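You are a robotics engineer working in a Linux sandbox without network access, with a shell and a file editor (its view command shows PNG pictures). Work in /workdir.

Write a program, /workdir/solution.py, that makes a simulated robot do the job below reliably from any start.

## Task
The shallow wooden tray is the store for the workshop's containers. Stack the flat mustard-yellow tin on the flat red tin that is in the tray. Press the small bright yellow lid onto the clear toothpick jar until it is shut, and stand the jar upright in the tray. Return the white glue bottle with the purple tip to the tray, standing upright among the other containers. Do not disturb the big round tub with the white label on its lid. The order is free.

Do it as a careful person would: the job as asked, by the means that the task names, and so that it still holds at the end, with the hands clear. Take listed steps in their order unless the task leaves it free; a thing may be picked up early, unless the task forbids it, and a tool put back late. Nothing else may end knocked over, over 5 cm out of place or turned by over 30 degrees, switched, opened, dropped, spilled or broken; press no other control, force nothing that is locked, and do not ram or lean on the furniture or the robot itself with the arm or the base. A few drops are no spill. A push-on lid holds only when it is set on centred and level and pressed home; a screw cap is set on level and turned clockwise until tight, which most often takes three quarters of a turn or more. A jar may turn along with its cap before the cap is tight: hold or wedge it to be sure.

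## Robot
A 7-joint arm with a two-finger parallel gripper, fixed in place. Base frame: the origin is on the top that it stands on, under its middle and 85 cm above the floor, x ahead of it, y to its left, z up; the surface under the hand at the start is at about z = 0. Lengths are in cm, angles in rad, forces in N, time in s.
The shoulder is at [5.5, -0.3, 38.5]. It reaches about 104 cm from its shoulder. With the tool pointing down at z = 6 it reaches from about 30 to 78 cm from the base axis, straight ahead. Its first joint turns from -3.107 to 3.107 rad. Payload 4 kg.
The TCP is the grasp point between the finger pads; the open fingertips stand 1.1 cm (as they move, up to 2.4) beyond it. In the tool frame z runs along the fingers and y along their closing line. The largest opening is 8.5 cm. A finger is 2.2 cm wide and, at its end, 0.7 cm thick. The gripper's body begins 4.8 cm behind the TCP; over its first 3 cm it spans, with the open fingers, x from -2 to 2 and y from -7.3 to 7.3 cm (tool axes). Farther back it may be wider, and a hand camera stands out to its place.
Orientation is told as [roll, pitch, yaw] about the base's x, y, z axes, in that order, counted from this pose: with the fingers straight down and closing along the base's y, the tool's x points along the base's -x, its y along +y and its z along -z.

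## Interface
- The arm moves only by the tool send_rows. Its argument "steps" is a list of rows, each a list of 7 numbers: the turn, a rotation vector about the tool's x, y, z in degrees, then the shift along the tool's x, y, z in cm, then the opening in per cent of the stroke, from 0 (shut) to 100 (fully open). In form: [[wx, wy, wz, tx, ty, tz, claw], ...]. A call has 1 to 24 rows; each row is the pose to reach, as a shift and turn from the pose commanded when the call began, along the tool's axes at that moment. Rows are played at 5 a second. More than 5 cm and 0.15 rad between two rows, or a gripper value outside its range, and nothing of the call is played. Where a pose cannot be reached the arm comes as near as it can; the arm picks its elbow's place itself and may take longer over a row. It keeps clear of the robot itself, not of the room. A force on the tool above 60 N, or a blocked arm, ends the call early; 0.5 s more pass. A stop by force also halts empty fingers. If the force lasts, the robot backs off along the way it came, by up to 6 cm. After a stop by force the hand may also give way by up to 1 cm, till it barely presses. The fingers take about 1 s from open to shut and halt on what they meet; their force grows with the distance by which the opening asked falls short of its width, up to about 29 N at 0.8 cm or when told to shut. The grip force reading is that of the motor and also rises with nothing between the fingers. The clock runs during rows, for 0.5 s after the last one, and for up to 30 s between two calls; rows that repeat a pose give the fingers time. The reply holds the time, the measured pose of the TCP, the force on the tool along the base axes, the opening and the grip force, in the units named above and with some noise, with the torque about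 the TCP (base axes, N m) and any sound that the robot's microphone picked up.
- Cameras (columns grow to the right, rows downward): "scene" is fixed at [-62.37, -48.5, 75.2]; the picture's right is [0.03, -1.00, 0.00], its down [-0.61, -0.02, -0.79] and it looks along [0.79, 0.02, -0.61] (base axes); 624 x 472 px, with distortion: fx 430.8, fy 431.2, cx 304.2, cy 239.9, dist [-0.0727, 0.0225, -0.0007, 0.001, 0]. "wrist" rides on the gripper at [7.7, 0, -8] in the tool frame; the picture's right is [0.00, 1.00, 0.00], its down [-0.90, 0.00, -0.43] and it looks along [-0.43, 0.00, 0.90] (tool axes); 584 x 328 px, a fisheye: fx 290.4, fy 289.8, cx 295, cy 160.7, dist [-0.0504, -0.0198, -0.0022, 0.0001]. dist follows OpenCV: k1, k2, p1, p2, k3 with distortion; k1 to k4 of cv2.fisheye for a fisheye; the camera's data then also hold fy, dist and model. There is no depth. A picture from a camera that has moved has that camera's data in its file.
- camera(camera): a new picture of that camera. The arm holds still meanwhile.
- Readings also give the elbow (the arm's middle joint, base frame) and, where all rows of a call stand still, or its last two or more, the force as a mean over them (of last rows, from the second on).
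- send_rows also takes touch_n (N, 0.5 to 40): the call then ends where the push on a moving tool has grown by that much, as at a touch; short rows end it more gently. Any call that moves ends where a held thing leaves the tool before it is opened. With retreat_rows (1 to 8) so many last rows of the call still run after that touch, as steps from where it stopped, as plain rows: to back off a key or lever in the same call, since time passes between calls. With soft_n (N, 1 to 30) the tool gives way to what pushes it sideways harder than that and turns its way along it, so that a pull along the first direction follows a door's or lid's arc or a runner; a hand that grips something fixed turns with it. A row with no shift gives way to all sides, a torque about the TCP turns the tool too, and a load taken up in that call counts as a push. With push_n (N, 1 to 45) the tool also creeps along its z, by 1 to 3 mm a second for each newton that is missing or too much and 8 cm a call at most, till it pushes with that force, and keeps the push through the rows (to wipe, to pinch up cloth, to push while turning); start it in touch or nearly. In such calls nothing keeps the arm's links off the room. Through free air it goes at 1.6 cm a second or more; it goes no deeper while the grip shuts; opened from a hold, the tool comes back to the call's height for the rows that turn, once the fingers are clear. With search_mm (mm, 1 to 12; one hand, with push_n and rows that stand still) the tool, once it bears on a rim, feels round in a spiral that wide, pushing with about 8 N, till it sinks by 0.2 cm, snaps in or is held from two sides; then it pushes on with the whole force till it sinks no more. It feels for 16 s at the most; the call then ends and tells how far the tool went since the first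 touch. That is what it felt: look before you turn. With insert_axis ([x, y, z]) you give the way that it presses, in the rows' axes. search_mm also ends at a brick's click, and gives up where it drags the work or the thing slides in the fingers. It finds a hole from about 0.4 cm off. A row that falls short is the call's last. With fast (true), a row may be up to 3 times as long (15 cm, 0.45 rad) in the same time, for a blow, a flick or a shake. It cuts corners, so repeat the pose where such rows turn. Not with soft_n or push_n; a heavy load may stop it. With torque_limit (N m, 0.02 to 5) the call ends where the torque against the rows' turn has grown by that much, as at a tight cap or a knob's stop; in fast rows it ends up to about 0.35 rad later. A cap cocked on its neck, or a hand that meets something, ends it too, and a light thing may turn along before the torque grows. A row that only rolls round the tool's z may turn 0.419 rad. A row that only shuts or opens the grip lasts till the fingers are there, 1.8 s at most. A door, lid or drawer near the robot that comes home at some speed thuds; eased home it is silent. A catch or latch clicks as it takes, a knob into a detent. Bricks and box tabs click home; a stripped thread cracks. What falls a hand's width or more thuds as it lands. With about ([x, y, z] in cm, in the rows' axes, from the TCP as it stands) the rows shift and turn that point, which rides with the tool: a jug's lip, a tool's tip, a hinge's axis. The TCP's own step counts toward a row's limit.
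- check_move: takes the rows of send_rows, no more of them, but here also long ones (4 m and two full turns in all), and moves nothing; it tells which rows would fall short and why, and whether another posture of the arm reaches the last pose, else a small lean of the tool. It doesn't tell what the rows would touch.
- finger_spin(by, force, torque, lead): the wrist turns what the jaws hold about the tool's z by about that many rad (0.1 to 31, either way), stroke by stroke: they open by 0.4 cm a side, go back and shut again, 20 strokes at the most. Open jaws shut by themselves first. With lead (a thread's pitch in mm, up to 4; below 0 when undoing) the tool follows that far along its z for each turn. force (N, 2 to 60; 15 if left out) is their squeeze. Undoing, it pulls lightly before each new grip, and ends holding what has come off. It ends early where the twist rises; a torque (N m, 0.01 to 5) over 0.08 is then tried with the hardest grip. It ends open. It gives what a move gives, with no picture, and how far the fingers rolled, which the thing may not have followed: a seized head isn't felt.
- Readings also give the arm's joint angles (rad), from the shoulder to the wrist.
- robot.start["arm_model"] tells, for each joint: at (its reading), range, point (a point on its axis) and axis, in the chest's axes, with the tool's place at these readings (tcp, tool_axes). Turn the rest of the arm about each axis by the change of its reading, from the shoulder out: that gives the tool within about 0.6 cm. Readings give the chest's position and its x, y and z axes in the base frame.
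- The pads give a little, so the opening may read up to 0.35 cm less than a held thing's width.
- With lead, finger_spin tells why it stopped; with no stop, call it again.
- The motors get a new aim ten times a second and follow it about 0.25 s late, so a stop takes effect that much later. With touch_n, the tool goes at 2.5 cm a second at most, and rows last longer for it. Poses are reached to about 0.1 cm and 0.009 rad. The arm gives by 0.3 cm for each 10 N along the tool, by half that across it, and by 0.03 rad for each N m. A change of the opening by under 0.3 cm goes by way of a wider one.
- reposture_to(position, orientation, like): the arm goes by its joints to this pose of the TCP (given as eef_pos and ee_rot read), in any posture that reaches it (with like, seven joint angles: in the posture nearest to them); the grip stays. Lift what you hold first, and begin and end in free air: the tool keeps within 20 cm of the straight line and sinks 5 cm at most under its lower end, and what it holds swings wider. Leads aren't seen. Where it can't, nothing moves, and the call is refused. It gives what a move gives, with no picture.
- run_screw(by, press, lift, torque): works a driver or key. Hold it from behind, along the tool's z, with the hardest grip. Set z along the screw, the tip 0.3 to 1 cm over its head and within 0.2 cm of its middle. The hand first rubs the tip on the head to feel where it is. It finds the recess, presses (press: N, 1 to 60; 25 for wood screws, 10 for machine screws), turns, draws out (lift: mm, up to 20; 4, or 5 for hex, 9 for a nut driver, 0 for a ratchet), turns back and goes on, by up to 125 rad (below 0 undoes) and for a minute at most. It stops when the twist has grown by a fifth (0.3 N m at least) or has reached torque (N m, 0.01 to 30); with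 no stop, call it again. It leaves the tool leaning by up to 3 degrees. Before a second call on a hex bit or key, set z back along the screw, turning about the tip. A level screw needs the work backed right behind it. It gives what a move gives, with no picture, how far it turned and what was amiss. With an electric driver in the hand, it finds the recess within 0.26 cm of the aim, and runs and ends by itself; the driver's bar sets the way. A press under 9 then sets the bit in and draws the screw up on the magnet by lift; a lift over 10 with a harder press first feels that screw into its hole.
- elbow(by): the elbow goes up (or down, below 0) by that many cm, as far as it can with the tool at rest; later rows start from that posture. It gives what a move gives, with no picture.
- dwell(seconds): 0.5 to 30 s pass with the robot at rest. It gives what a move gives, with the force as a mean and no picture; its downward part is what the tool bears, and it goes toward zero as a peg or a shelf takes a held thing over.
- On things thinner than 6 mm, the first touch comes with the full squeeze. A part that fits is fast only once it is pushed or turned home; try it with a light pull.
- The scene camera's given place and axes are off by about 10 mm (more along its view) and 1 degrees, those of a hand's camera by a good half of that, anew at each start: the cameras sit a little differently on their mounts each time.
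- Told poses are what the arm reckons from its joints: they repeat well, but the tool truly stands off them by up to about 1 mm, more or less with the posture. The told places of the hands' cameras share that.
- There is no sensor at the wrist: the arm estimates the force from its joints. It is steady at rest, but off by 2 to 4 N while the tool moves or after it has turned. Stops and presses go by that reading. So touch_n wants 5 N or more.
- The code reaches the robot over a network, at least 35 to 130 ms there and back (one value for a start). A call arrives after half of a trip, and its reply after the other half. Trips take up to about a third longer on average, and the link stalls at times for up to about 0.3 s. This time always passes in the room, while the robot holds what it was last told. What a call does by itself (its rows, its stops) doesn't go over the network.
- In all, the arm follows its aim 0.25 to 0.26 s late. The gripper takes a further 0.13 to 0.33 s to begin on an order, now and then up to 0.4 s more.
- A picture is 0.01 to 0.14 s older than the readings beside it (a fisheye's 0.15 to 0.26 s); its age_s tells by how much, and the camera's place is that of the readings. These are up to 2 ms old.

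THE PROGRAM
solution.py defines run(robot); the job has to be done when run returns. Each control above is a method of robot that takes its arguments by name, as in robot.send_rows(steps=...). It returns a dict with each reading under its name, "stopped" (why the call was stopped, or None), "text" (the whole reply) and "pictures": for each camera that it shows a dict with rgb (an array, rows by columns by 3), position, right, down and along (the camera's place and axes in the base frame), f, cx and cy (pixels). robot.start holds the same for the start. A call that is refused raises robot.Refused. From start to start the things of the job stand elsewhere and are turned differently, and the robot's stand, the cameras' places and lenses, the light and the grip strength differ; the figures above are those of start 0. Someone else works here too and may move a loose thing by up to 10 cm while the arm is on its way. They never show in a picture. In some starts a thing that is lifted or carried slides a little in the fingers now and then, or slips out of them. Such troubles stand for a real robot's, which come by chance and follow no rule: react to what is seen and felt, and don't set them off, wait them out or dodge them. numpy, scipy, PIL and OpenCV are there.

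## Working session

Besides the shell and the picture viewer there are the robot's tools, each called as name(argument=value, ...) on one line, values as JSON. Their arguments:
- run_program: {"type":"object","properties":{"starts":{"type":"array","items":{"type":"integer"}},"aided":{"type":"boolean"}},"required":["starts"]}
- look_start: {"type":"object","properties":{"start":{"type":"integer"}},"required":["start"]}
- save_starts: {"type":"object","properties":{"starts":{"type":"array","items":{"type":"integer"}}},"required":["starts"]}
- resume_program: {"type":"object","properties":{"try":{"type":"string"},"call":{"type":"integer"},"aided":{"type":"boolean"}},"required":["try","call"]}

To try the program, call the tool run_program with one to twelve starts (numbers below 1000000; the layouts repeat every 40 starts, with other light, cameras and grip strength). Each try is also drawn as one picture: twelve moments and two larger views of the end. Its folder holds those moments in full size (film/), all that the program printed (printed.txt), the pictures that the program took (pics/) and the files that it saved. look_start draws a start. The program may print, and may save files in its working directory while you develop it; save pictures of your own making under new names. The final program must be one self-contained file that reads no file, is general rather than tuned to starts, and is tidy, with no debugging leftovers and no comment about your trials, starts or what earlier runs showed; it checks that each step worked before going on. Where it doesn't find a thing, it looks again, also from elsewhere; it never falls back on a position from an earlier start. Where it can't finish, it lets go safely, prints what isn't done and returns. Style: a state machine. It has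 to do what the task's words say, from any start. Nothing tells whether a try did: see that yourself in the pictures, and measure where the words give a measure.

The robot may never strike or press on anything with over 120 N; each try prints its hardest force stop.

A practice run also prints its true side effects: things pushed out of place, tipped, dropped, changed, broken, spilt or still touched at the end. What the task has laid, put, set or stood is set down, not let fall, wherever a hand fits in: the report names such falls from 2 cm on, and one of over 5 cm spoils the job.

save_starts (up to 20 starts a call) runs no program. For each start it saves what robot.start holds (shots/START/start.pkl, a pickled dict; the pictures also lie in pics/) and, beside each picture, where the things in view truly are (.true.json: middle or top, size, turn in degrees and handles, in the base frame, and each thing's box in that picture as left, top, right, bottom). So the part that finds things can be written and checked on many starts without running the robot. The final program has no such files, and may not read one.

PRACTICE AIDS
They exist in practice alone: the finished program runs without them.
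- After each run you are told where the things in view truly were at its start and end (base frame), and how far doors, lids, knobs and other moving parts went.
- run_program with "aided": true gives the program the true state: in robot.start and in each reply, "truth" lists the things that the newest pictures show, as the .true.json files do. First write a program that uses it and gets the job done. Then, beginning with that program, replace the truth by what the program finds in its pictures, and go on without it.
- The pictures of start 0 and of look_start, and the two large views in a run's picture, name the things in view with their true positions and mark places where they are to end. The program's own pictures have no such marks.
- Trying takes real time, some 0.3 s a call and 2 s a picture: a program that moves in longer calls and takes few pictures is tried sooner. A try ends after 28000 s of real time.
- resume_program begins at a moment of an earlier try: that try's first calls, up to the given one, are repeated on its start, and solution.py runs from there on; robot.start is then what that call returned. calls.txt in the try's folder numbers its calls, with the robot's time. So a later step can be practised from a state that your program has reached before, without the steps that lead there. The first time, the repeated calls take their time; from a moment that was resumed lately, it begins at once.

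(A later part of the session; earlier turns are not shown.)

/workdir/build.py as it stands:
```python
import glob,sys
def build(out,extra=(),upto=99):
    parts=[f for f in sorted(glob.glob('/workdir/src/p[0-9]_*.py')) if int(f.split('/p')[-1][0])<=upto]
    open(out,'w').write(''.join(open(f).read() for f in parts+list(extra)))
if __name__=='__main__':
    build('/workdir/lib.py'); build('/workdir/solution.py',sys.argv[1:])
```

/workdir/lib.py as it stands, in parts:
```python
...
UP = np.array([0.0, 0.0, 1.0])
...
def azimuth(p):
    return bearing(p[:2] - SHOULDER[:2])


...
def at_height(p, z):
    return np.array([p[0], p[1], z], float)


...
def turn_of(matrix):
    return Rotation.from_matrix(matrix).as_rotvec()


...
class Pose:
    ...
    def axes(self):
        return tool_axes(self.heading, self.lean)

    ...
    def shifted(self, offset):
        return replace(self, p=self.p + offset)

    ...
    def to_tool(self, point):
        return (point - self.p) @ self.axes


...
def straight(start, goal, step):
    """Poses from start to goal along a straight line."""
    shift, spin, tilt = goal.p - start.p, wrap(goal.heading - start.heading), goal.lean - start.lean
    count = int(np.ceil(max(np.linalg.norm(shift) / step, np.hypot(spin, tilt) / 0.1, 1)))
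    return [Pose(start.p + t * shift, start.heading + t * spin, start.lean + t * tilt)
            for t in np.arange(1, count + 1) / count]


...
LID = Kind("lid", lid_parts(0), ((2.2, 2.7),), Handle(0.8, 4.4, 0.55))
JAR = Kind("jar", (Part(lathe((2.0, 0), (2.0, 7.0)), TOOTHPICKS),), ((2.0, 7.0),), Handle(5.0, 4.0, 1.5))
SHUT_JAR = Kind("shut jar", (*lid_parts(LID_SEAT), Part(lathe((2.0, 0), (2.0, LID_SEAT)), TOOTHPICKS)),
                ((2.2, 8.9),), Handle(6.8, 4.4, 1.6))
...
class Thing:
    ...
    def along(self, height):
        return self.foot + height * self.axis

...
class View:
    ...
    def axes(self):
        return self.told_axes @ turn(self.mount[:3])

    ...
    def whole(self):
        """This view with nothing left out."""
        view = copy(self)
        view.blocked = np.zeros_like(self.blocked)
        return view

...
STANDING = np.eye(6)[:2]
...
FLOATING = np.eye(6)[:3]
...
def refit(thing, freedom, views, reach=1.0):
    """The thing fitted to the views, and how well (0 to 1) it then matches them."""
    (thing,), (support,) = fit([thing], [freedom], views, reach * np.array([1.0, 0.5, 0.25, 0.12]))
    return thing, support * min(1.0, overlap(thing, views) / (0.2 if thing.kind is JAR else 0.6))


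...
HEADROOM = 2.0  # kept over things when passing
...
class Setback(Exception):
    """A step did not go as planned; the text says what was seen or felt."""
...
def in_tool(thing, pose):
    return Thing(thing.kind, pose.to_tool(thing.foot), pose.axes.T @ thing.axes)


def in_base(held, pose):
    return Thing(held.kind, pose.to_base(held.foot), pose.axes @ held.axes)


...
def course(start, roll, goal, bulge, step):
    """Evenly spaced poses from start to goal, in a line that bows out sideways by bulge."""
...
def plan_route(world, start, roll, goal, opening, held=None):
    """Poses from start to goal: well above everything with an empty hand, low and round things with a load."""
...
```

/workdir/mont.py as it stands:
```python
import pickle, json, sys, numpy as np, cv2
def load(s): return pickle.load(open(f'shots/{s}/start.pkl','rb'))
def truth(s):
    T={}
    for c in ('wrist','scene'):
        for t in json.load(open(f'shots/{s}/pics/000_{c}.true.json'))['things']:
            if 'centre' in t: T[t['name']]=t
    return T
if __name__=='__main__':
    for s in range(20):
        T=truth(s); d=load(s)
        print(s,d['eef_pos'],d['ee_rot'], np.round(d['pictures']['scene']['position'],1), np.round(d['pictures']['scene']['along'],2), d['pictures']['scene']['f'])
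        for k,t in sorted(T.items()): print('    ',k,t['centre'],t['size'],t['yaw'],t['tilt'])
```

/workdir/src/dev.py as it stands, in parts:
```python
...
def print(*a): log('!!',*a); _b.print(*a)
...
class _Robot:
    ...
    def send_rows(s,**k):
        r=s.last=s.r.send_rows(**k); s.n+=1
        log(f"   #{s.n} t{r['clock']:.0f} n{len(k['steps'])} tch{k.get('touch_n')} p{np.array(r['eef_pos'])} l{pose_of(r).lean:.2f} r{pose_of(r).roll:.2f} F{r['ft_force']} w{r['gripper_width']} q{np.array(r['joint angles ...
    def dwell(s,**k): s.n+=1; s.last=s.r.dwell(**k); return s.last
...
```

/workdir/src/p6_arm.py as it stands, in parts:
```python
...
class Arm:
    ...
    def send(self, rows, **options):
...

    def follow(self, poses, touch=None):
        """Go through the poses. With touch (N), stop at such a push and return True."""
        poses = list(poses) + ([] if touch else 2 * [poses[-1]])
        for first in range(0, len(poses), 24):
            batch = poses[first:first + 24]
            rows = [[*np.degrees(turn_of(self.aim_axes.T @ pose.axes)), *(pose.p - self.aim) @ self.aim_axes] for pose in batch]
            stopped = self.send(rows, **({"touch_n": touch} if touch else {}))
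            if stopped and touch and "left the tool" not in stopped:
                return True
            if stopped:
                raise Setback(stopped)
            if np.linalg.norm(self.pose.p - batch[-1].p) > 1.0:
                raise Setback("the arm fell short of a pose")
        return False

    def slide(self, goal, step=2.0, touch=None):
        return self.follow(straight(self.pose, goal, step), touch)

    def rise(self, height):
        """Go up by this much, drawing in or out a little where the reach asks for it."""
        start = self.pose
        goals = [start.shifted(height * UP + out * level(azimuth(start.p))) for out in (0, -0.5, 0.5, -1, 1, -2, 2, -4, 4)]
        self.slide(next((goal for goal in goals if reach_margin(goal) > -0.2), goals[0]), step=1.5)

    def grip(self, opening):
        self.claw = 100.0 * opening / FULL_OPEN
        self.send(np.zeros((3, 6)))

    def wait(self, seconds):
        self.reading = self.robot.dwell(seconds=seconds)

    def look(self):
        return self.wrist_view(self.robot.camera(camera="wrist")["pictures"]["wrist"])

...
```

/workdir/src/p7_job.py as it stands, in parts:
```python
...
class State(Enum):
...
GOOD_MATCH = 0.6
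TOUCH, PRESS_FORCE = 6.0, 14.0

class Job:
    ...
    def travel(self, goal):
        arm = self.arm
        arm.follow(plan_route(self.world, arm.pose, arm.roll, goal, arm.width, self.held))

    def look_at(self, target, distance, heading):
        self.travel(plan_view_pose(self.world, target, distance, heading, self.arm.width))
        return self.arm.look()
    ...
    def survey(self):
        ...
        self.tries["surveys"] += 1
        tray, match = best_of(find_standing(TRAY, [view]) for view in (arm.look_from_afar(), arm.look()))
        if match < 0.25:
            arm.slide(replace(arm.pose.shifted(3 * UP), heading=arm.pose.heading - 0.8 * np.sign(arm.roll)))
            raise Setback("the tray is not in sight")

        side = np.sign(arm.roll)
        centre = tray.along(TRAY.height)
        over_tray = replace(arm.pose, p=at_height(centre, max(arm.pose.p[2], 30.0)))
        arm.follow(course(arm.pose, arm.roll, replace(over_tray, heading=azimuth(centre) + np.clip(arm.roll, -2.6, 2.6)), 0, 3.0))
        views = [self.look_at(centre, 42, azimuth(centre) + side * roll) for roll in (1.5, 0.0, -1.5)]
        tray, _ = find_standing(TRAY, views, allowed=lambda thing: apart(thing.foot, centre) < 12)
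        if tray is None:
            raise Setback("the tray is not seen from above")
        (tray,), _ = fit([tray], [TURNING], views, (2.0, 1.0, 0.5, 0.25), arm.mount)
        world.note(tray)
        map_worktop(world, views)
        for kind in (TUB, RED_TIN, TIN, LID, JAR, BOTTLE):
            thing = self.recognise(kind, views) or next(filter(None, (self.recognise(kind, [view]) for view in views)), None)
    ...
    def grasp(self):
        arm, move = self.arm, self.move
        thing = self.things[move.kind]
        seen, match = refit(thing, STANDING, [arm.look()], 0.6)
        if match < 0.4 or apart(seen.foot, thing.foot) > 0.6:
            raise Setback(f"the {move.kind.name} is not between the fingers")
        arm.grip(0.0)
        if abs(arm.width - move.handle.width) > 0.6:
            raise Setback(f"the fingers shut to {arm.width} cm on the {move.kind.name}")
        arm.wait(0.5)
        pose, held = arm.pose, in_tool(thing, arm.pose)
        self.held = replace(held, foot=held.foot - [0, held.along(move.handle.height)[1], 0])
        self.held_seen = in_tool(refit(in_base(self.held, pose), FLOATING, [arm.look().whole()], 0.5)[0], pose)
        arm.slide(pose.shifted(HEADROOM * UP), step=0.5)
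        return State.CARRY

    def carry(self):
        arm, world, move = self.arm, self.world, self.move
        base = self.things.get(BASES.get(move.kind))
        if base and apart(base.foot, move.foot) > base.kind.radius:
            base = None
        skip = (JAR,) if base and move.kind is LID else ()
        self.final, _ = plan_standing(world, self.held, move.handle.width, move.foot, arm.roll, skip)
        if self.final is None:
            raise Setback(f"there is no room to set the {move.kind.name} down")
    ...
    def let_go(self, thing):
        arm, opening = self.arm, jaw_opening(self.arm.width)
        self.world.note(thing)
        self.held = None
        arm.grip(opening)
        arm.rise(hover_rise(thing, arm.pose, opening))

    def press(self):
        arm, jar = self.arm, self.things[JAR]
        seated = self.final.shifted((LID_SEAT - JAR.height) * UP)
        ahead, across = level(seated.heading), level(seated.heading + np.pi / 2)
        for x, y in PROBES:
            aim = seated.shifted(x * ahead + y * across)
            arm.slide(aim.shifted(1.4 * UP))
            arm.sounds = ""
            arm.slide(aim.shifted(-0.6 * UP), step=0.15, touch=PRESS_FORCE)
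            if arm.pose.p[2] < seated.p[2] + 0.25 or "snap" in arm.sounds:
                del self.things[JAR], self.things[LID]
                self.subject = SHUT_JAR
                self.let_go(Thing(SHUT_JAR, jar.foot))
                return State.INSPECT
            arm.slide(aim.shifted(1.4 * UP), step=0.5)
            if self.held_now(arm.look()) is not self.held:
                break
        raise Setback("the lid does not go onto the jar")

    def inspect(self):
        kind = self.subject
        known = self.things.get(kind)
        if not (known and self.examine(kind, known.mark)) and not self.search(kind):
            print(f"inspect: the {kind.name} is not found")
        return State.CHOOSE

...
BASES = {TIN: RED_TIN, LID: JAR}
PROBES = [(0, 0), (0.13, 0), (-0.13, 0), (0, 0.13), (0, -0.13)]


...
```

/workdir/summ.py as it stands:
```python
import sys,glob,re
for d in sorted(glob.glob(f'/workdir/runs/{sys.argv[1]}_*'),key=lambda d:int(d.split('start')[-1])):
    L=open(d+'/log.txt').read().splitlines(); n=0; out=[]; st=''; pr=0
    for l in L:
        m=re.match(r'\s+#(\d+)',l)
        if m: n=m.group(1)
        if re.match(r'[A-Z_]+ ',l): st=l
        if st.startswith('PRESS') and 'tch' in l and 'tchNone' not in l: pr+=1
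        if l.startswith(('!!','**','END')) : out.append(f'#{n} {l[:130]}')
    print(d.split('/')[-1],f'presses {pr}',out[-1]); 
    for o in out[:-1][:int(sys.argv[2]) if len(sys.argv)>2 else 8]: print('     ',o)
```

resume_program(try="011_start47", call=55, aided=true)

```text
start 47: the program ran to its end; ended at 287 s after 50 calls; force stops 0; side effects: pick jar/cap is still touched; picture: runs/014_start47/film.png
truly, at the start (base frame, cm): wax tin middle [19.8, -19.8, 1.2], turned -45.0 degrees; stain tin middle [42.1, -22.3, 1.6], turned -45.0 degrees; toothpick jar middle [31.1, -8.5, 3.5], turned -45.0 degrees; parts tray top [40.3, -30.4, 0.4], turned -45.0 degrees; glue bottle middle [56.0, -66.0, 8.8], turned -50.0 degrees; wood filler tub middle [34.0, -33.2, 4.8], turned -45.0 degrees; lid middle [34.0, -33.2, 9.2], turned -45.0 degrees; parts tray middle [40.3, -30.4, 2.0], turned -45.0 degrees; stain tin lid middle [42.1, -22.3, 2.5], turned -45.0 degrees; wax tin lid middle [19.8, -19.8, 2.2], turned -45.0 degrees
truly, at the end (base frame, cm): wax tin middle [42.0, -22.3, 4.2], turned -11.0 degrees; stain tin middle [42.1, -22.3, 1.6], turned -45.0 degrees; toothpick jar middle [30.5, -8.7, 3.5], turned -26.0 degrees; parts tray top [40.3, -30.4, 0.4], turned -45.0 degrees; glue bottle middle [56.0, -66.0, 8.8], turned -50.0 degrees; wood filler tub middle [34.0, -33.2, 4.8], turned -45.0 degrees; toothpick jar lid middle [31.0, -8.7, 8.8], turned -27.0 degrees; toothpick middle [31.6, -9.7, 3.6], turned -137.0 degrees; wax tin lid middle [42.0, -22.3, 5.1], turned -11.0 degrees; stain tin lid middle [42.1, -22.3, 2.5], turned -45.0 degrees; lid middle [34.0, -33.2, 9.2], turned -45.0 degrees; parts tray middle [40.3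, -30.4, 2.0], turned -45.0 degrees; pickup spring middle [50.2, -22.9, 0.6], turned 27.0 degrees
```

```bash
cd /workdir && cat runs/014_start47/log.txt | cut -c1-400
```

```text
0.1 0 9.36 [0.21 0.11 8.74] 17.8  4.4 ([31.2, -8.5, 3.5], 0) ([31.2, -8.5, 7.7], 0) | None | clock: 114.5
-0.1 0 9.37 [-0.08 -0.14  8.73] 17.8  4.4 ([31.1, -8.5, 3.5], 0) ([31.1, -8.6, 7.7], 0) | None | clock: 138.0
0 0.15 9.41 [ 0.14 -0.21  8.73] 14.1  4.4 ([31.2, -8.9, 3.5], 0) ([31.2, -8.8, 7.7], 1) | stopped in row 3: it sank and bears again, or is held from two sides; the commanded pose is now the measured one | clock: 157.8
0 -0.15 9.41 [-0.3   0.25  8.76] 6.7  4.4 ([30.9, -8.5, 3.5], 0) ([30.9, -8.5, 7.7], 1) | stopped in row 3: it sank and bears again, or is held from two sides; the commanded pose is now the measured one | clock: 170.1
0.2 0 9.42 [ 0.09 -0.52  8.78] 10.5  4.4 ([30.8, -9.0, 3.5], 1) ([30.9, -9.0, 7.7], 5) | stopped in row 3: it sank and bears again, or is held from two sides; the commanded pose is now the measured one | clock: 186.3
-0.2 0 9.39 [-0.07 -0.12  8.69] 17.9  4.4 ([30.7, -9.0, 3.5], 0) ([30.7, -9.1, 7.7], 1) | None | clock: 210.0
0 0.25 9.39 [-0.37  0.24  8.72] 6.4  4.4 ([30.5, -8.8, 3.5], 0) ([30.5, -8.8, 7.7], 1) | stopped in row 3: it sank and bears again, or is held from two sides; the commanded pose is now the measured one | clock: 222.2
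0 -0.25 9.4 [0.29 0.16 8.69] 12.0  4.4 ([30.8, -8.7, 3.5], 0) ([30.8, -8.7, 7.7], 0) | stopped in row 3: it sank and bears again, or is held from two sides; the commanded pose is now the measured one | clock: 240.0
0.3 0.1 9.4 [0.05 0.33 9.26] 17.2  4.4 ([30.6, -8.4, 3.5], 0) ([31.0, -8.4, 8.2], 4) | None | clock: 262.8
0 0 9.39 [0.12 0.08 9.26] 17.1  4.4 ([30.6, -8.6, 3.6], 2) ([31.0, -8.7, 8.3], 7) | None | clock: 285.6
```

```bash
cd /workdir && python - <<'E'
s=open('src/p6_arm.py').read()
a=s.index('    def follow('); b=s.index('    def slide(')
s=s[:a]+'''    def follow(self, poses, touch=None):
        """Go through the poses. With touch (N), stop at such a push and return True."""
        goal = poses[-1]
        poses = [pose for a, b in zip([self.pose, *poses], poses) for pose in straight(a, b, 4.0)]
        poses += [] if touch else [goal, goal]
        for first in range(0, len(poses), 24):
            batch = poses[first:first + 24]
            stopped = self.send(self.rows(batch), **({"touch_n": touch} if touch else {}))
            if stopped and touch and "left the tool" not in stopped:
                return True
            if stopped:
                raise Setback(stopped)
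            if np.linalg.norm(self.pose.p - batch[-1].p) > 3.0:
                raise Setback("the arm fell short of a pose")
        return False

    def rows(self, poses):
        return [[*np.degrees(turn_of(self.aim_axes.T @ pose.axes)), *(pose.p - self.aim) @ self.aim_axes] for pose in poses]

'''+s[b:]
s=s.replace('''    def rise(self''','''    def feel_in(self):
        """Bear lightly on a rim and feel round in a spiral till the held thing sinks in."""
        self.send(np.zeros((3, 6)), push_n=6.0, search_mm=4.0, insert_axis=[*map(float, -UP @ self.aim_axes)])
        self.aim, self.doubt = self.pose.p, 1.0

    def rise(self''')
open('src/p6_arm.py','w').write(s)

s=open('src/p7_job.py').read()
s=s.replace("""        arm.follow(plan_route(self.world, arm.pose, arm.roll, goal, arm.width, self.held))
""","""        arm.follow(plan_route(self.world, arm.pose, arm.roll, goal, arm.width, self.held))
        if np.linalg.norm(arm.pose.p - goal.p) > 0.4:
            arm.slide(goal)
""")
s=s.replace("""        over_tray = replace(arm.pose, p=at_height(centre, max(arm.pose.p[2], 30.0)))
        arm.follow(course(arm.pose, arm.roll, replace(over_tray, heading=azimuth(centre) + np.clip(arm.roll, -2.6, 2.6)), 0, 3.0))
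""","""        self.travel(Pose(at_height(centre, max(arm.pose.p[2], 30.0)), azimuth(centre) + np.clip(arm.roll, -2.6, 2.6)))
""")
a=s.index("        seen, match = refit(thing, STANDING, [arm.look()], 0.6)"); b=s.index("    def carry(self)")
s=s[:a]+'''        before, match = refit(thing, FLOATING, [arm.look().whole()], 0.6)
        if match < 0.4 or abs(arm.pose.to_tool(before.along(move.handle.height))[1]) > 0.7:
            raise Setback(f"the {move.kind.name} is not between the fingers")
        arm.grip(0.0)
        if abs(arm.width - move.handle.width) > 0.6:
            raise Setback(f"the fingers shut to {arm.width} cm on the {move.kind.name}")
        arm.wait(0.5)
        pose = arm.pose
        after, _ = refit(before, FLOATING, [arm.look().whole()], 0.7)
        pushed = pose.axes[:, 1] * (pose.axes[:, 1] @ (after.foot - before.foot))
        self.held, self.held_seen = in_tool(replace(thing, foot=thing.foot + pushed), pose), in_tool(after, pose)
        arm.slide(pose.shifted(HEADROOM * UP), step=0.5)
        return State.CARRY

'''+s[b:]
a=s.index("    def press(self)"); b=s.index("    def inspect(self)")
s=s[:a]+'''    def press(self):
        arm, jar, rim = self.arm, self.things[JAR], self.final

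        def entered():
            return arm.pose.p[2] < rim.p[2] - 0.45

        arm.sounds = ""
        arm.slide(rim.shifted(0.5 * UP), step=0.5)
        if not arm.slide(rim.shifted(-1.3 * UP), step=0.08, touch=TOUCH - 1):
            raise Setback("the lid met no jar")
        if not entered():
            arm.feel_in()
        if not entered():
            arm.slide(rim.shifted(HEADROOM * UP), step=0.5)
            raise Setback("the lid does not go onto the jar")
        for force in PRESS_FORCES:
            if "snap" not in arm.sounds:
                arm.slide(arm.pose.shifted(-1.3 * UP), step=0.1, touch=force)
        foot = at_height(in_base(self.held, arm.pose).foot, jar.foot[2])
        del self.things[JAR], self.things[LID]
        self.subject = SHUT_JAR
        self.let_go(Thing(SHUT_JAR, foot))
        return State.INSPECT

'''+s[b:]
s=s.replace("TOUCH, PRESS_FORCE = 6.0, 14.0","TOUCH = 6.0\nPRESS_FORCES = (15.0, 22.0)")
s=s.replace("PROBES = [(0, 0), (0.13, 0), (-0.13, 0), (0, 0.13), (0, -0.13)]\n","")
open('src/p7_job.py','w').write(s)
s=open('src/dev.py').read()
s=s.replace("tch{k.get('touch_n')}","tch{k.get('touch_n') or k.get('search_mm') and 'SEARCH'}")
open('src/dev.py','w').write(s)
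E
python build.py src/dev.py; python - <<'E'
from mont import truth
import numpy as np,pickle
o=[]
for s in range(40):
    T=truth(s); b=T.get('glue bottle'); st=pickle.load(open(f'/workdir/shots/{s}/start.pkl','rb')); tb=T['wood filler tub']
    o.append(f"{s}:r{np.hypot(*b['centre'][:2]):.0f}" if b else f'{s}:?'); o[-1]+=f" tub{tb['centre'][0]:.0f},{tb['centre'][1]:.0f} st{st['eef_pos'][0]:.0f},{st['eef_pos'][1]:.0f}"
print(' | '.join(o))
E
```

```text
0:r95 tub6,-48 st25,-38 | 1:r77 tub0,-42 st-16,-47 | 2:r89 tub0,-48 st14,-50 | 3:r90 tub0,-42 st15,-42 | 4:r92 tub34,-33 st10,-48 | 5:r64 tub34,-33 st15,-45 | 6:r84 tub6,-48 st35,-25 | 7:r87 tub34,-33 st52,-16 | 8:r68 tub6,-48 st-8,-45 | 9:r81 tub0,-42 st32,-20 | 10:r62 tub0,-42 st-16,-44 | 11:r85 tub30,-37 st20,-42 | 12:r83 tub34,-33 st49,-14 | 13:r67 tub30,-37 st49,-9 | 14:r80 tub34,-33 st32,-28 | 15:r75 tub6,-48 st-13,-43 | 16:r83 tub0,-42 st29,-24 | 17:r84 tub0,-48 st30,-22 | 18:r86 tub6,-48 st38,-36 | 19:r83 tub6,-48 st-1,-46 | 20:r85 tub34,-33 st37,6 | 21:r79 tub30,-37 st54,-23 | 22:r87 tub0,-48 st33,-19 | 23:r85 tub6,-42 st9,-45 | 24:r86 tub34,-33 st18,-49 | 25:r73 tub30,-37 st8,-45 | 26:r87 tub0,-48 st-7,-45 | 27:r98 tub34,-33 st18,-51 | 28:r94 tub34,-33 st11,-46 | 29:r71 tub34,-33 st54,-7 | 30:r77 tub0,-42 st32,-20 | 31:r66 tub6,-48 st30,-37 | 32:r84 tub34,-33 st30,-37 | 33:r82 tub34,-33 st46,1 | 34:r73 tub34,-33 st47,-27 | 35:r73 tub0,-48 st30,-46 | 36:r81 tub0,-48 st-22,-41 | 37:r82 tub34,-33 st46,-2 | 38:r99 tub0,-48 st-5,-43 | 39:r64 tub6,-48 st-17,-42
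```

run_program(starts=[67,78,68,80,86,60,73,55,56,57,58,59], aided=true)

```text
start 67: the program ran to its end; ended at 193 s after 109 calls; force stops 0; side effects: none; picture: runs/015_start67/film.png
truly, at the start (base frame, cm): wax tin middle [19.8, -19.8, 1.2], turned -45.0 degrees; stain tin middle [42.1, -22.3, 1.6], turned -45.0 degrees; toothpick jar middle [31.1, -8.5, 3.5], turned -45.0 degrees; parts tray top [40.3, -30.4, 0.4], turned -45.0 degrees; glue bottle middle [74.1, -64.7, 8.8], turned 104.0 degrees; wood filler tub middle [34.0, -33.2, 4.8], turned -45.0 degrees; lid middle [34.0, -33.2, 9.2], turned -45.0 degrees; parts tray middle [40.3, -30.4, 2.0], turned -45.0 degrees; wax tin lid middle [19.8, -19.8, 2.2], turned -45.0 degrees; stain tin lid middle [42.1, -22.3, 2.5], turned -45.0 degrees; toothpick middle [31.1, -9.7, 3.5], turned -45.0 degrees; toothpick middle [30.4, -9.6, 3.5], turned -168.0 degrees; toothpick middle [31.9, -9.7, 3.5], turned 97.0 degrees; toothpick middle [31.3, -9.6, 3.6], turned 81.0 degrees; toothpick middle [30.8, -9.3, 3.5], turned -77.0 degrees; toothpick middle [32.2, -9.3, 3.6], turned -138.0 degrees
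truly, at the end (base frame, cm): wax tin middle [42.2, -22.3, 4.2], turned -11.0 degrees; stain tin middle [42.1, -22.3, 1.6], turned -45.0 degrees; toothpick jar middle [43.6, -34.5, 3.9], turned 21.0 degrees; parts tray top [40.3, -30.4, 0.4], turned -45.0 degrees; glue bottle middle [47.5, -29.0, 9.1], turned 117.0 degrees; wood filler tub middle [34.0, -33.2, 4.8], turned -45.0 degrees; toothpick jar lid middle [43.6, -34.5, 7.9], turned 37.0 degrees; lid middle [34.0, -33.2, 9.2], turned -45.0 degrees; wax tin lid middle [42.2, -22.3, 5.1], turned -11.0 degrees; stain tin lid middle [42.1, -22.3, 2.5], turned -45.0 degrees; parts tray middle [40.3, -30.4, 2.0], turned -45.0 degrees
truly, parts that move: left low cupboard door turns from 0 (shut) to 108 (open) degrees: 0 at the start, 0 to 0 on the way, 0 at the end

start 78: the program ran to its end; ended at 233 s after 127 calls; force stops 0; side effects: none; picture: runs/015_start78/film.png
truly, at the start (base frame, cm): wax tin middle [0.0, -28.0, 1.2], turned -90.0 degrees; toothpick jar middle [16.0, -28.0, 3.5], turned -90.0 degrees; parts tray top [7.0, -50.0, 0.4], turned -90.0 degrees; glue bottle middle [9.7, -98.3, 8.8], turned -129.0 degrees; wood filler tub middle [0.5, -47.5, 4.8], turned -90.0 degrees; stain tin lid middle [14.0, -45.5, 2.5], turned -90.0 degrees; lid middle [0.5, -47.5, 9.2], turned -90.0 degrees; parts tray middle [7.0, -50.0, 2.0], turned -90.0 degrees; wax tin lid middle [0.0, -28.0, 2.2], turned -90.0 degrees; toothpick jar lid middle [17.0, -73.0, 1.4], turned -90.0 degrees
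truly, at the end (base frame, cm): wax tin middle [14.0, -45.5, 4.2], turned -27.0 degrees; stain tin middle [14.0, -45.5, 1.6], turned -90.0 degrees; toothpick jar middle [6.8, -55.2, 3.9], turned -78.0 degrees; parts tray top [7.0, -50.0, 0.4], turned -90.0 degrees; glue bottle middle [13.6, -54.1, 9.1], turned -122.0 degrees; wood filler tub middle [0.5, -47.5, 4.8], turned -90.0 degrees; toothpick jar lid middle [6.8, -55.2, 7.9], turned -59.0 degrees; lid middle [0.5, -47.5, 9.2], turned -90.0 degrees; wax tin lid middle [14.0, -45.5, 5.1], turned -27.0 degrees; stain tin lid middle [14.0, -45.5, 2.5], turned -90.0 degrees; parts tray middle [7.0, -50.0, 2.0], turned -90.0 degrees
truly, parts that move: left low cupboard door turns from 0 (shut) to 108 (open) degrees: 0 at the start, 0 to 0 on the way, 0 at the end
carry: stopped in row 24: the held thing left the tool; the commanded pose is now the measured one

start 68: the program ran to its end; ended at 203 s after 110 calls; force stops 0; side effects: none; picture: runs/015_start68/film.png
truly, at the start (base frame, cm): wax tin middle [19.8, -19.8, 1.2], turned -45.0 degrees; stain tin middle [42.1, -22.3, 1.6], turned -45.0 degrees; toothpick jar middle [31.1, -8.5, 3.5], turned -45.0 degrees; parts tray top [40.3, -30.4, 0.4], turned -45.0 degrees; glue bottle middle [61.3, -71.8, 8.8], turned 156.0 degrees; wood filler tub middle [34.0, -33.2, 4.8], turned -45.0 degrees; lid middle [34.0, -33.2, 9.2], turned -45.0 degrees; parts tray middle [40.3, -30.4, 2.0], turned -45.0 degrees; wax tin lid middle [19.8, -19.8, 2.2], turned -45.0 degrees; stain tin lid middle [42.1, -22.3, 2.5], turned -45.0 degrees
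truly, at the end (base frame, cm): wax tin middle [42.2, -22.3, 4.2], turned -11.0 degrees; stain tin middle [42.1, -22.3, 1.6], turned -45.0 degrees; toothpick jar middle [43.7, -34.2, 3.9], turned 22.0 degrees; parts tray top [40.3, -30.4, 0.4], turned -45.0 degrees; glue bottle middle [47.9, -28.4, 9.1], turned 174.0 degrees; wood filler tub middle [34.0, -33.2, 4.8], turned -45.0 degrees; toothpick jar lid middle [43.7, -34.2, 7.9], turned 38.0 degrees; lid middle [34.0, -33.2, 9.2], turned -45.0 degrees; wax tin lid middle [42.2, -22.3, 5.1], turned -11.0 degrees; stain tin lid middle [42.1, -22.3, 2.5], turned -45.0 degrees; parts tray middle [40.3, -30.4, 2.0], turned -45.0 degrees
truly, parts that move: left low cupboard door turns from 0 (shut) to 108 (open) degrees: 0 at the start, 0 to 0 on the way, 0 at the end

start 80: the program ran to its end; ended at 303 s after 167 calls; force stops 0; side effects: none; picture: runs/015_start80/film.png
truly, at the start (base frame, cm): wax tin middle [5.0, -28.0, 1.2], turned -90.0 degrees; stain tin middle [19.0, -45.5, 1.6], turned -90.0 degrees; toothpick jar middle [21.0, -28.0, 3.5], turned -90.0 degrees; parts tray top [12.0, -50.0, 0.4], turned -90.0 degrees; glue bottle middle [11.2, -94.8, 8.8], turned -56.0 degrees; wood filler tub middle [5.5, -47.5, 4.8], turned -90.0 degrees; stain tin lid middle [19.0, -45.5, 2.5], turned -90.0 degrees; lid middle [5.5, -47.5, 9.2], turned -90.0 degrees; wax tin lid middle [5.0, -28.0, 2.2], turned -90.0 degrees; parts tray middle [12.0, -50.0, 2.0], turned -90.0 degrees
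truly, at the end (base frame, cm): wax tin middle [19.0, -45.7, 4.2], turned -128.0 degrees; stain tin middle [19.0, -45.5, 1.6], turned -90.0 degrees; toothpick jar middle [11.4, -55.3, 3.9], turned -22.0 degrees; parts tray top [12.0, -50.0, 0.4], turned -90.0 degrees; glue bottle middle [18.3, -54.1, 9.1], turned -49.0 degrees; wood filler tub middle [5.5, -47.5, 4.8], turned -90.0 degrees; toothpick jar lid middle [11.4, -55.3, 7.9], turned -6.0 degrees; lid middle [5.5, -47.5, 9.2], turned -90.0 degrees; wax tin lid middle [19.0, -45.7, 5.1], turned -128.0 degrees; stain tin lid middle [19.0, -45.5, 2.5], turned -90.0 degrees; parts tray middle [12.0, -50.0, 2.0], turned -90.0 degrees
truly, parts that move: left low cupboard door turns from 0 (shut) to 108 (open) degrees: 0 at the start, 0 to 0 on the way, 0 at the end
carry: stopped in row 8: the held thing left the tool; the commanded pose is now the measured one
carry: stopped in row 5: the held thing left the tool; the commanded pose is now the measured one
carry: stopped in row 2: the held thing left the tool; the commanded pose is now the measured one

start 86: the program ran to its end; ended at 260 s after 150 calls; force stops 0; side effects: none; picture: runs/015_start86/film.png
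truly, at the start (base frame, cm): wax tin middle [5.0, -28.0, 1.2], turned -90.0 degrees; stain tin middle [19.0, -45.5, 1.6], turned -90.0 degrees; toothpick jar middle [21.0, -28.0, 3.5], turned -90.0 degrees; parts tray top [12.0, -50.0, 0.4], turned -90.0 degrees; glue bottle middle [10.8, -83.8, 8.8], turned 23.0 degrees; wood filler tub middle [5.5, -47.5, 4.8], turned -90.0 degrees; toothpick middle [22.3, -28.1, 3.5], turned 99.0 degrees; toothpick middle [22.0, -27.7, 3.5], turned -136.0 degrees; toothpick middle [20.8, -27.0, 3.5], turned 98.0 degrees; toothpick middle [20.9, -28.7, 3.5], turned -90.0 degrees; toothpick middle [20.5, -27.2, 3.6], turned 114.0 degrees; toothpick middle [20.7, -28.0, 3.4], turned 130.0 degrees; toothpick middle [20.6, -28.8, 3.5], turned 4.0 degrees; toothpick middle [20.4, -28.6, 3.6], turned 20.0 degrees; toothpick middle [20.2, -27.9, 3.6], turned -105.0 degrees; toothpick middle [20.2, -28.4, 3.5], turned -122.0 degrees
truly, at the end (base frame, cm): wax tin middle [19.0, -45.8, 4.2], turned -137.0 degrees; stain tin middle [19.0, -45.5, 1.6], turned -90.0 degrees; toothpick jar middle [11.7, -54.9, 3.9], turned -21.0 degrees; parts tray top [12.0, -50.0, 0.4], turned -90.0 degrees; glue bottle middle [18.6, -54.2, 9.1], turned 33.0 degrees; wood filler tub middle [5.5, -47.5, 4.8], turned -90.0 degrees; toothpick jar lid middle [11.7, -54.9, 7.9], turned 6.0 degrees; lid middle [5.5, -47.5, 9.2], turned -90.0 degrees; wax tin lid middle [19.0, -45.8, 5.1], turned -137.0 degrees; stain tin lid middle [19.0, -45.5, 2.5], turned -90.0 degrees; parts tray middle [12.0, -50.0, 2.0], turned -90.0 degrees
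carry: stopped in row 9: the held thing left the tool; the commanded pose is now the measured one
carry: stopped in row 15: the held thing left the tool; the commanded pose is now the measured one

start 60: the program ran to its end; ended at 292 s after 170 calls; force stops 0; side effects: none; picture: runs/015_start60/film.png
truly, at the start (base frame, cm): wax tin middle [19.8, -19.8, 1.2], turned -45.0 degrees; stain tin middle [42.1, -22.3, 1.6], turned -45.0 degrees; toothpick jar middle [31.1, -8.5, 3.5], turned -45.0 degrees; glue bottle middle [54.3, -65.7, 8.8], turned -161.0 degrees; wood filler tub middle [34.0, -33.2, 4.8], turned -45.0 degrees; lid middle [34.0, -33.2, 9.2], turned -45.0 degrees; parts tray middle [40.3, -30.4, 2.0], turned -45.0 degrees; stain tin lid middle [42.1, -22.3, 2.5], turned -45.0 degrees; wax tin lid middle [19.8, -19.8, 2.2], turned -45.0 degrees; toothpick middle [31.9, -9.7, 3.5], turned 97.0 degrees; toothpick middle [31.1, -9.7, 3.5], turned -45.0 degrees; toothpick middle [31.3, -9.6, 3.6], turned 81.0 degrees; toothpick middle [30.4, -9.6, 3.5], turned -168.0 degrees; toothpick middle [32.2, -9.3, 3.6], turned -138.0 degrees; toothpick middle [31.1, -9.3, 3.6], turned 65.0 degrees; toothpick middle [30.8, -9.3, 3.5], turned -77.0 degrees
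truly, at the end (base frame, cm): wax tin middle [42.1, -22.3, 4.2], turned -103.0 degrees; stain tin middle [42.1, -22.3, 1.6], turned -45.0 degrees; parts tray top [40.3, -30.4, 0.4], turned -45.0 degrees; glue bottle middle [47.6, -28.8, 9.1], turned -153.0 degrees; wood filler tub middle [34.0, -33.2, 4.8], turned -45.0 degrees; toothpick jar lid middle [43.6, -34.6, 7.9], turned 59.0 degrees; lid middle [34.0, -33.2, 9.2], turned -45.0 degrees; wax tin lid middle [42.1, -22.3, 5.1], turned -103.0 degrees; stain tin lid middle [42.1, -22.3, 2.5], turned -45.0 degrees; parts tray middle [40.3, -30.4, 2.0], turned -45.0 degrees
truly, parts that move: left low cupboard door turns from 0 (shut) to 108 (open) degrees: 0 at the start, 0 to 0 on the way, 0 at the end
carry: stopped in row 6: the held thing left the tool; the commanded pose is now the measured one
carry: stopped in row 11: the held thing left the tool; the commanded pose is now the measured one
carry: stopped in row 24: the held thing left the tool; the commanded pose is now the measured one
recover: stopped in row 1: the held thing left the tool; the commanded pose is now the measured one

start 73: the program ran to its end; ended at 313 s after 171 calls; force stops 0; side effects: glue bottle tipped; glue bottle was dropped, not set down; picture: runs/015_start73/film.png
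truly, at the start (base frame, cm): wax tin middle [19.8, -19.8, 1.2], turned -45.0 degrees; stain tin middle [42.1, -22.3, 1.6], turned -45.0 degrees; toothpick jar middle [31.1, -8.5, 3.5], turned -45.0 degrees; parts tray top [40.3, -30.4, 0.4], turned -45.0 degrees; glue bottle middle [48.2, -66.5, 8.8], turned 130.0 degrees; wood filler tub middle [34.0, -33.2, 4.8], turned -45.0 degrees; lid middle [34.0, -33.2, 9.2], turned -45.0 degrees; wax tin lid middle [19.8, -19.8, 2.2], turned -45.0 degrees; parts tray middle [40.3, -30.4, 2.0], turned -45.0 degrees
truly, at the end (base frame, cm): wax tin middle [42.6, -20.0, 4.2], turned 15.0 degrees; stain tin middle [42.1, -21.7, 1.6], turned -44.0 degrees; toothpick jar middle [43.5, -34.8, 3.9], turned 31.0 degrees; parts tray top [40.3, -30.4, 0.4], turned -45.0 degrees; glue bottle middle [42.0, -28.8, 2.4], turned -106.0 degrees; wood filler tub middle [33.9, -33.2, 4.8], turned -45.0 degrees; lid middle [33.9, -33.2, 9.2], turned -45.0 degrees; toothpick jar lid middle [43.5, -34.8, 7.9], turned 41.0 degrees; parts tray middle [40.3, -30.4, 2.0], turned -45.0 degrees; wax tin lid middle [42.6, -20.0, 5.1], turned 15.0 degrees; stain tin lid middle [42.1, -21.7, 2.5], turned -44.0 degrees
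carry: the bottle is not seen in the fingers as it was
inspect: stopped in row 4: the held thing left the tool; the commanded pose is now the measured one
inspect: the bottle is not found
inspect: the bottle is not found
inspect: the bottle is not found
inspect: the bottle is not found
Not done: the glue bottle does not stand in the tray.

start 55: the program ran to its end; ended at 269 s after 156 calls; force stops 0; side effects: none; picture: runs/015_start55/film.png
truly, at the start (base frame, cm): wax tin middle [5.0, -28.0, 1.2], turned -90.0 degrees; toothpick jar middle [21.0, -28.0, 3.5], turned -90.0 degrees; parts tray top [12.0, -50.0, 0.4], turned -90.0 degrees; glue bottle middle [4.5, -74.5, 8.8], turned -42.0 degrees; wood filler tub middle [5.5, -47.5, 4.8], turned -90.0 degrees; lid middle [5.5, -47.5, 9.2], turned -90.0 degrees; stain tin lid middle [19.0, -45.5, 2.5], turned -90.0 degrees; parts tray middle [12.0, -50.0, 2.0], turned -90.0 degrees; wax tin lid middle [5.0, -28.0, 2.2], turned -90.0 degrees; toothpick jar lid middle [22.0, -73.0, 1.4], turned -90.0 degrees
truly, at the end (base frame, cm): wax tin middle [18.8, -45.5, 4.2], turned -32.0 degrees; stain tin middle [19.0, -45.5, 1.6], turned -90.0 degrees; toothpick jar middle [11.6, -55.2, 3.9], turned -22.0 degrees; parts tray top [12.0, -50.0, 0.4], turned -90.0 degrees; glue bottle middle [18.6, -54.1, 9.1], turned -15.0 degrees; wood filler tub middle [5.5, -47.5, 4.8], turned -90.0 degrees; toothpick jar lid middle [11.6, -55.2, 7.9], turned 6.0 degrees; lid middle [5.5, -47.5, 9.2], turned -90.0 degrees; wax tin lid middle [18.8, -45.5, 5.1], turned -32.0 degrees; stain tin lid middle [19.0, -45.5, 2.5], turned -90.0 degrees; parts tray middle [12.0, -50.0, 2.0], turned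 -90.0 degrees
truly, parts that move: left low cupboard door turns from 0 (shut) to 108 (open) degrees: 0 at the start, 0 to 0 on the way, 0 at the end
set_down: the bottle did not touch down at the expected height
The bottle has slid by 1.3 cm in the fingers.
carry: stopped in row 10: the held thing left the tool; the commanded pose is now the measured one

start 56: the program ran to its end; ended at 215 s after 111 calls; force stops 0; side effects: none; picture: runs/015_start56/film.png
truly, at the start (base frame, cm): wax tin middle [0.0, -23.0, 1.2], turned -90.0 degrees; stain tin middle [14.0, -40.5, 1.6], turned -90.0 degrees; toothpick jar middle [16.0, -23.0, 3.5], turned -90.0 degrees; parts tray top [7.0, -45.0, 0.4], turned -90.0 degrees; glue bottle middle [14.8, -82.1, 8.8], turned 2.0 degrees; wood filler tub middle [0.5, -42.5, 4.8], turned -90.0 degrees; toothpick middle [15.9, -23.6, 3.5], turned -90.0 degrees; toothpick middle [15.2, -23.4, 3.5], turned -122.0 degrees; toothpick middle [14.7, -23.3, 3.5], turned 147.0 degrees; stain tin lid middle [14.0, -40.5, 2.5], turned -90.0 degrees; wax tin lid middle [0.0, -23.0, 2.2], turned -90.0 degrees; lid middle [0.5, -42.5, 9.2], turned -90.0 degrees; pickup spring middle [18.3, -50.2, 0.6], turned -46.0 degrees; parts tray middle [7.0, -45.0, 2.0], turned -90.0 degrees
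truly, at the end (base frame, cm): wax tin middle [14.0, -40.5, 4.2], turned -113.0 degrees; stain tin middle [14.0, -40.5, 1.6], turned -90.0 degrees; toothpick jar middle [6.6, -50.2, 3.9], turned -19.0 degrees; parts tray top [7.0, -45.0, 0.4], turned -90.0 degrees; glue bottle middle [13.7, -49.1, 9.1], turned 6.0 degrees; wood filler tub middle [0.5, -42.5, 4.8], turned -90.0 degrees; toothpick jar lid middle [6.6, -50.2, 7.9], turned -51.0 degrees; lid middle [0.5, -42.5, 9.2], turned -90.0 degrees; wax tin lid middle [14.0, -40.5, 5.1], turned -113.0 degrees; stain tin lid middle [14.0, -40.5, 2.5], turned -90.0 degrees; parts tray middle [7.0, -45.0, 2.0], turned -90.0 degrees
The jar stands 1 cm from where it was.

start 57: the program ran to its end; ended at 196 s after 109 calls; force stops 0; side effects: none; picture: runs/015_start57/film.png
truly, at the start (base frame, cm): wax tin middle [0.0, -28.0, 1.2], turned -90.0 degrees; stain tin middle [14.0, -45.5, 1.6], turned -90.0 degrees; toothpick jar middle [16.0, -28.0, 3.5], turned -90.0 degrees; parts tray top [7.0, -50.0, 0.4], turned -90.0 degrees; glue bottle middle [12.0, -83.3, 8.8], turned -16.0 degrees; wood filler tub middle [0.5, -47.5, 4.8], turned -90.0 degrees; toothpick middle [15.2, -28.4, 3.5], turned -122.0 degrees; stain tin lid middle [14.0, -45.5, 2.5], turned -90.0 degrees; wax tin lid middle [0.0, -28.0, 2.2], turned -90.0 degrees
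truly, at the end (base frame, cm): wax tin middle [14.0, -45.7, 4.2], turned -27.0 degrees; stain tin middle [14.0, -45.5, 1.6], turned -90.0 degrees; toothpick jar middle [7.0, -55.1, 3.9], turned -20.0 degrees; parts tray top [7.0, -50.0, 0.4], turned -90.0 degrees; glue bottle middle [13.7, -54.3, 9.1], turned -11.0 degrees; wood filler tub middle [0.5, -47.5, 4.8], turned -90.0 degrees; toothpick jar lid middle [7.0, -55.1, 7.9], turned -23.0 degrees; lid middle [0.5, -47.5, 9.2], turned -90.0 degrees; wax tin lid middle [14.0, -45.7, 5.1], turned -27.0 degrees; stain tin lid middle [14.0, -45.5, 2.5], turned -90.0 degrees; parts tray middle [7.0, -50.0, 2.0], turned -90.0 degrees

start 58: the program ran to its end; ended at 196 s after 110 calls; force stops 0; side effects: none; picture: runs/015_start58/film.png
truly, at the start (base frame, cm): wax tin middle [5.0, -28.0, 1.2], turned -90.0 degrees; stain tin middle [19.0, -45.5, 1.6], turned -90.0 degrees; toothpick jar middle [21.0, -28.0, 3.5], turned -90.0 degrees; glue bottle middle [0.1, -85.6, 8.8], turned 139.0 degrees; wood filler tub middle [5.5, -47.5, 4.8], turned -90.0 degrees; lid middle [5.5, -47.5, 9.2], turned -90.0 degrees; stain tin lid middle [19.0, -45.5, 2.5], turned -90.0 degrees; parts tray middle [12.0, -50.0, 2.0], turned -90.0 degrees; wax tin lid middle [5.0, -28.0, 2.2], turned -90.0 degrees
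truly, at the end (base frame, cm): wax tin middle [18.9, -45.4, 4.2], turned -31.0 degrees; stain tin middle [19.0, -45.5, 1.6], turned -90.0 degrees; toothpick jar middle [11.3, -55.1, 3.9], turned -83.0 degrees; parts tray top [12.0, -50.0, 0.4], turned -90.0 degrees; glue bottle middle [18.8, -54.1, 9.1], turned 155.0 degrees; wood filler tub middle [5.5, -47.5, 4.8], turned -90.0 degrees; toothpick jar lid middle [11.3, -55.1, 7.9], turned -67.0 degrees; lid middle [5.5, -47.5, 9.2], turned -90.0 degrees; wax tin lid middle [18.9, -45.4, 5.1], turned -31.0 degrees; stain tin lid middle [19.0, -45.5, 2.5], turned -90.0 degrees; parts tray middle [12.0, -50.0, 2.0], turned -90.0 degrees
truly, parts that move: left low cupboard door turns from 0 (shut) to 108 (open) degrees: 0 at the start, 0 to 0 on the way, 0 at the end

start 59: the program ran to its end; ended at 207 s after 110 calls; force stops 0; side effects: none; picture: runs/015_start59/film.png
truly, at the start (base frame, cm): wax tin middle [5.0, -28.0, 1.2], turned -90.0 degrees; stain tin middle [19.0, -45.5, 1.6], turned -90.0 degrees; toothpick jar middle [21.0, -28.0, 3.5], turned -90.0 degrees; parts tray top [12.0, -50.0, 0.4], turned -90.0 degrees; glue bottle middle [30.3, -77.3, 8.8], turned 115.0 degrees; wood filler tub middle [5.5, -47.5, 4.8], turned -90.0 degrees; lid middle [5.5, -47.5, 9.2], turned -90.0 degrees; parts tray middle [12.0, -50.0, 2.0], turned -90.0 degrees; stain tin lid middle [19.0, -45.5, 2.5], turned -90.0 degrees; wax tin lid middle [5.0, -28.0, 2.2], turned -90.0 degrees; toothpick jar lid middle [22.0, -73.0, 1.4], turned -90.0 degrees
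truly, at the end (base frame, cm): wax tin middle [19.0, -45.7, 4.2], turned -32.0 degrees; stain tin middle [19.0, -45.5, 1.6], turned -90.0 degrees; toothpick jar middle [11.9, -55.0, 3.9], turned -82.0 degrees; parts tray top [12.0, -50.0, 0.4], turned -90.0 degrees; glue bottle middle [18.6, -54.4, 9.1], turned 110.0 degrees; wood filler tub middle [5.5, -47.5, 4.8], turned -90.0 degrees; toothpick jar lid middle [11.9, -55.0, 7.9], turned -97.0 degrees; lid middle [5.5, -47.5, 9.2], turned -90.0 degrees; wax tin lid middle [19.0, -45.7, 5.1], turned -32.0 degrees; stain tin lid middle [19.0, -45.5, 2.5], turned -90.0 degrees; parts tray middle [12.0, -50.0, 2.0], turned -90.0 degrees
truly, parts that move: left low cupboard door turns from 0 (shut) to 108 (open) degrees: 0 at the start, 0 to 0 on the way, 0 at the end
```

```bash
cd /workdir && python summ.py 015 9; grep -c SEARCH runs/015_*/log.txt | tr '\n' ' '
```

```text
015_start55 presses 2 #156 END [] 11
      #103 !! set_down: the bottle did not touch down at the expected height
      #105 !! The bottle has slid by 1.3 cm in the fingers.
      #127 !! carry: stopped in row 10: the held thing left the tool; the commanded pose is now the measured one
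015_start56 presses 3 #111 END [] 8
      #37 !! The jar stands 1 cm from where it was.
015_start57 presses 2 #109 END [] 7
015_start58 presses 2 #110 END [] 8
015_start59 presses 3 #110 END [] 7
015_start60 presses 2 #170 END [] 11
      #28 !! carry: stopped in row 6: the held thing left the tool; the commanded pose is now the measured one
      #71 !! carry: stopped in row 11: the held thing left the tool; the commanded pose is now the measured one
      #139 !! carry: stopped in row 24: the held thing left the tool; the commanded pose is now the measured one
      #141 !! recover: stopped in row 1: the held thing left the tool; the commanded pose is now the measured one
015_start67 presses 2 #109 END [] 7
015_start68 presses 3 #110 END [] 7
015_start73 presses 3 #171 END ['bottle'] 11
      #103 !! carry: the bottle is not seen in the fingers as it was
      #106 !! inspect: stopped in row 4: the held thing left the tool; the commanded pose is now the measured one
      #110 ** moved mustard tin [42.1, -22.4, 4.2] [42.6, -20.0, 4.2] 0
      #110 ** moved red tin [42.1, -22.3, 1.6] [42.1, -21.7, 1.6] 0
      #110 ** moved jar [43.6, -34.5, 3.9] [43.5, -34.8, 3.9] 0
      #110 ** moved lid [43.6, -34.5, 7.9] [43.5, -34.8, 7.9] 0
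      #128 !! inspect: the bottle is not found
      #142 !! inspect: the bottle is not found
      #156 !! inspect: the bottle is not found
015_start78 presses 2 #127 END [] 9
      #99 !! carry: stopped in row 24: the held thing left the tool; the commanded pose is now the measured one
015_start80 presses 2 #167 END [] 12
      #28 !! carry: stopped in row 8: the held thing left the tool; the commanded pose is now the measured one
      #47 !! carry: stopped in row 5: the held thing left the tool; the commanded pose is now the measured one
      #139 !! carry: stopped in row 2: the held thing left the tool; the commanded pose is now the measured one
015_start86 presses 2 #150 END [] 10
      #28 !! carry: stopped in row 9: the held thing left the tool; the commanded pose is now the measured one
      #71 !! carry: stopped in row 15: the held thing left the tool; the commanded pose is now the measured one
runs/015_start55/log.txt:0 runs/015_start56/log.txt:1 runs/015_start57/log.txt:0 runs/015_start58/log.txt:0 runs/015_start59/log.txt:1 runs/015_start60/log.txt:0 runs/015_start67/log.txt:0 runs/015_start68/log.txt:1 runs/015_start73/log.txt:1 runs/015_start78/log.txt:0 runs/015_start80/log.txt:0 runs/015_start86/log.txt:0 
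```

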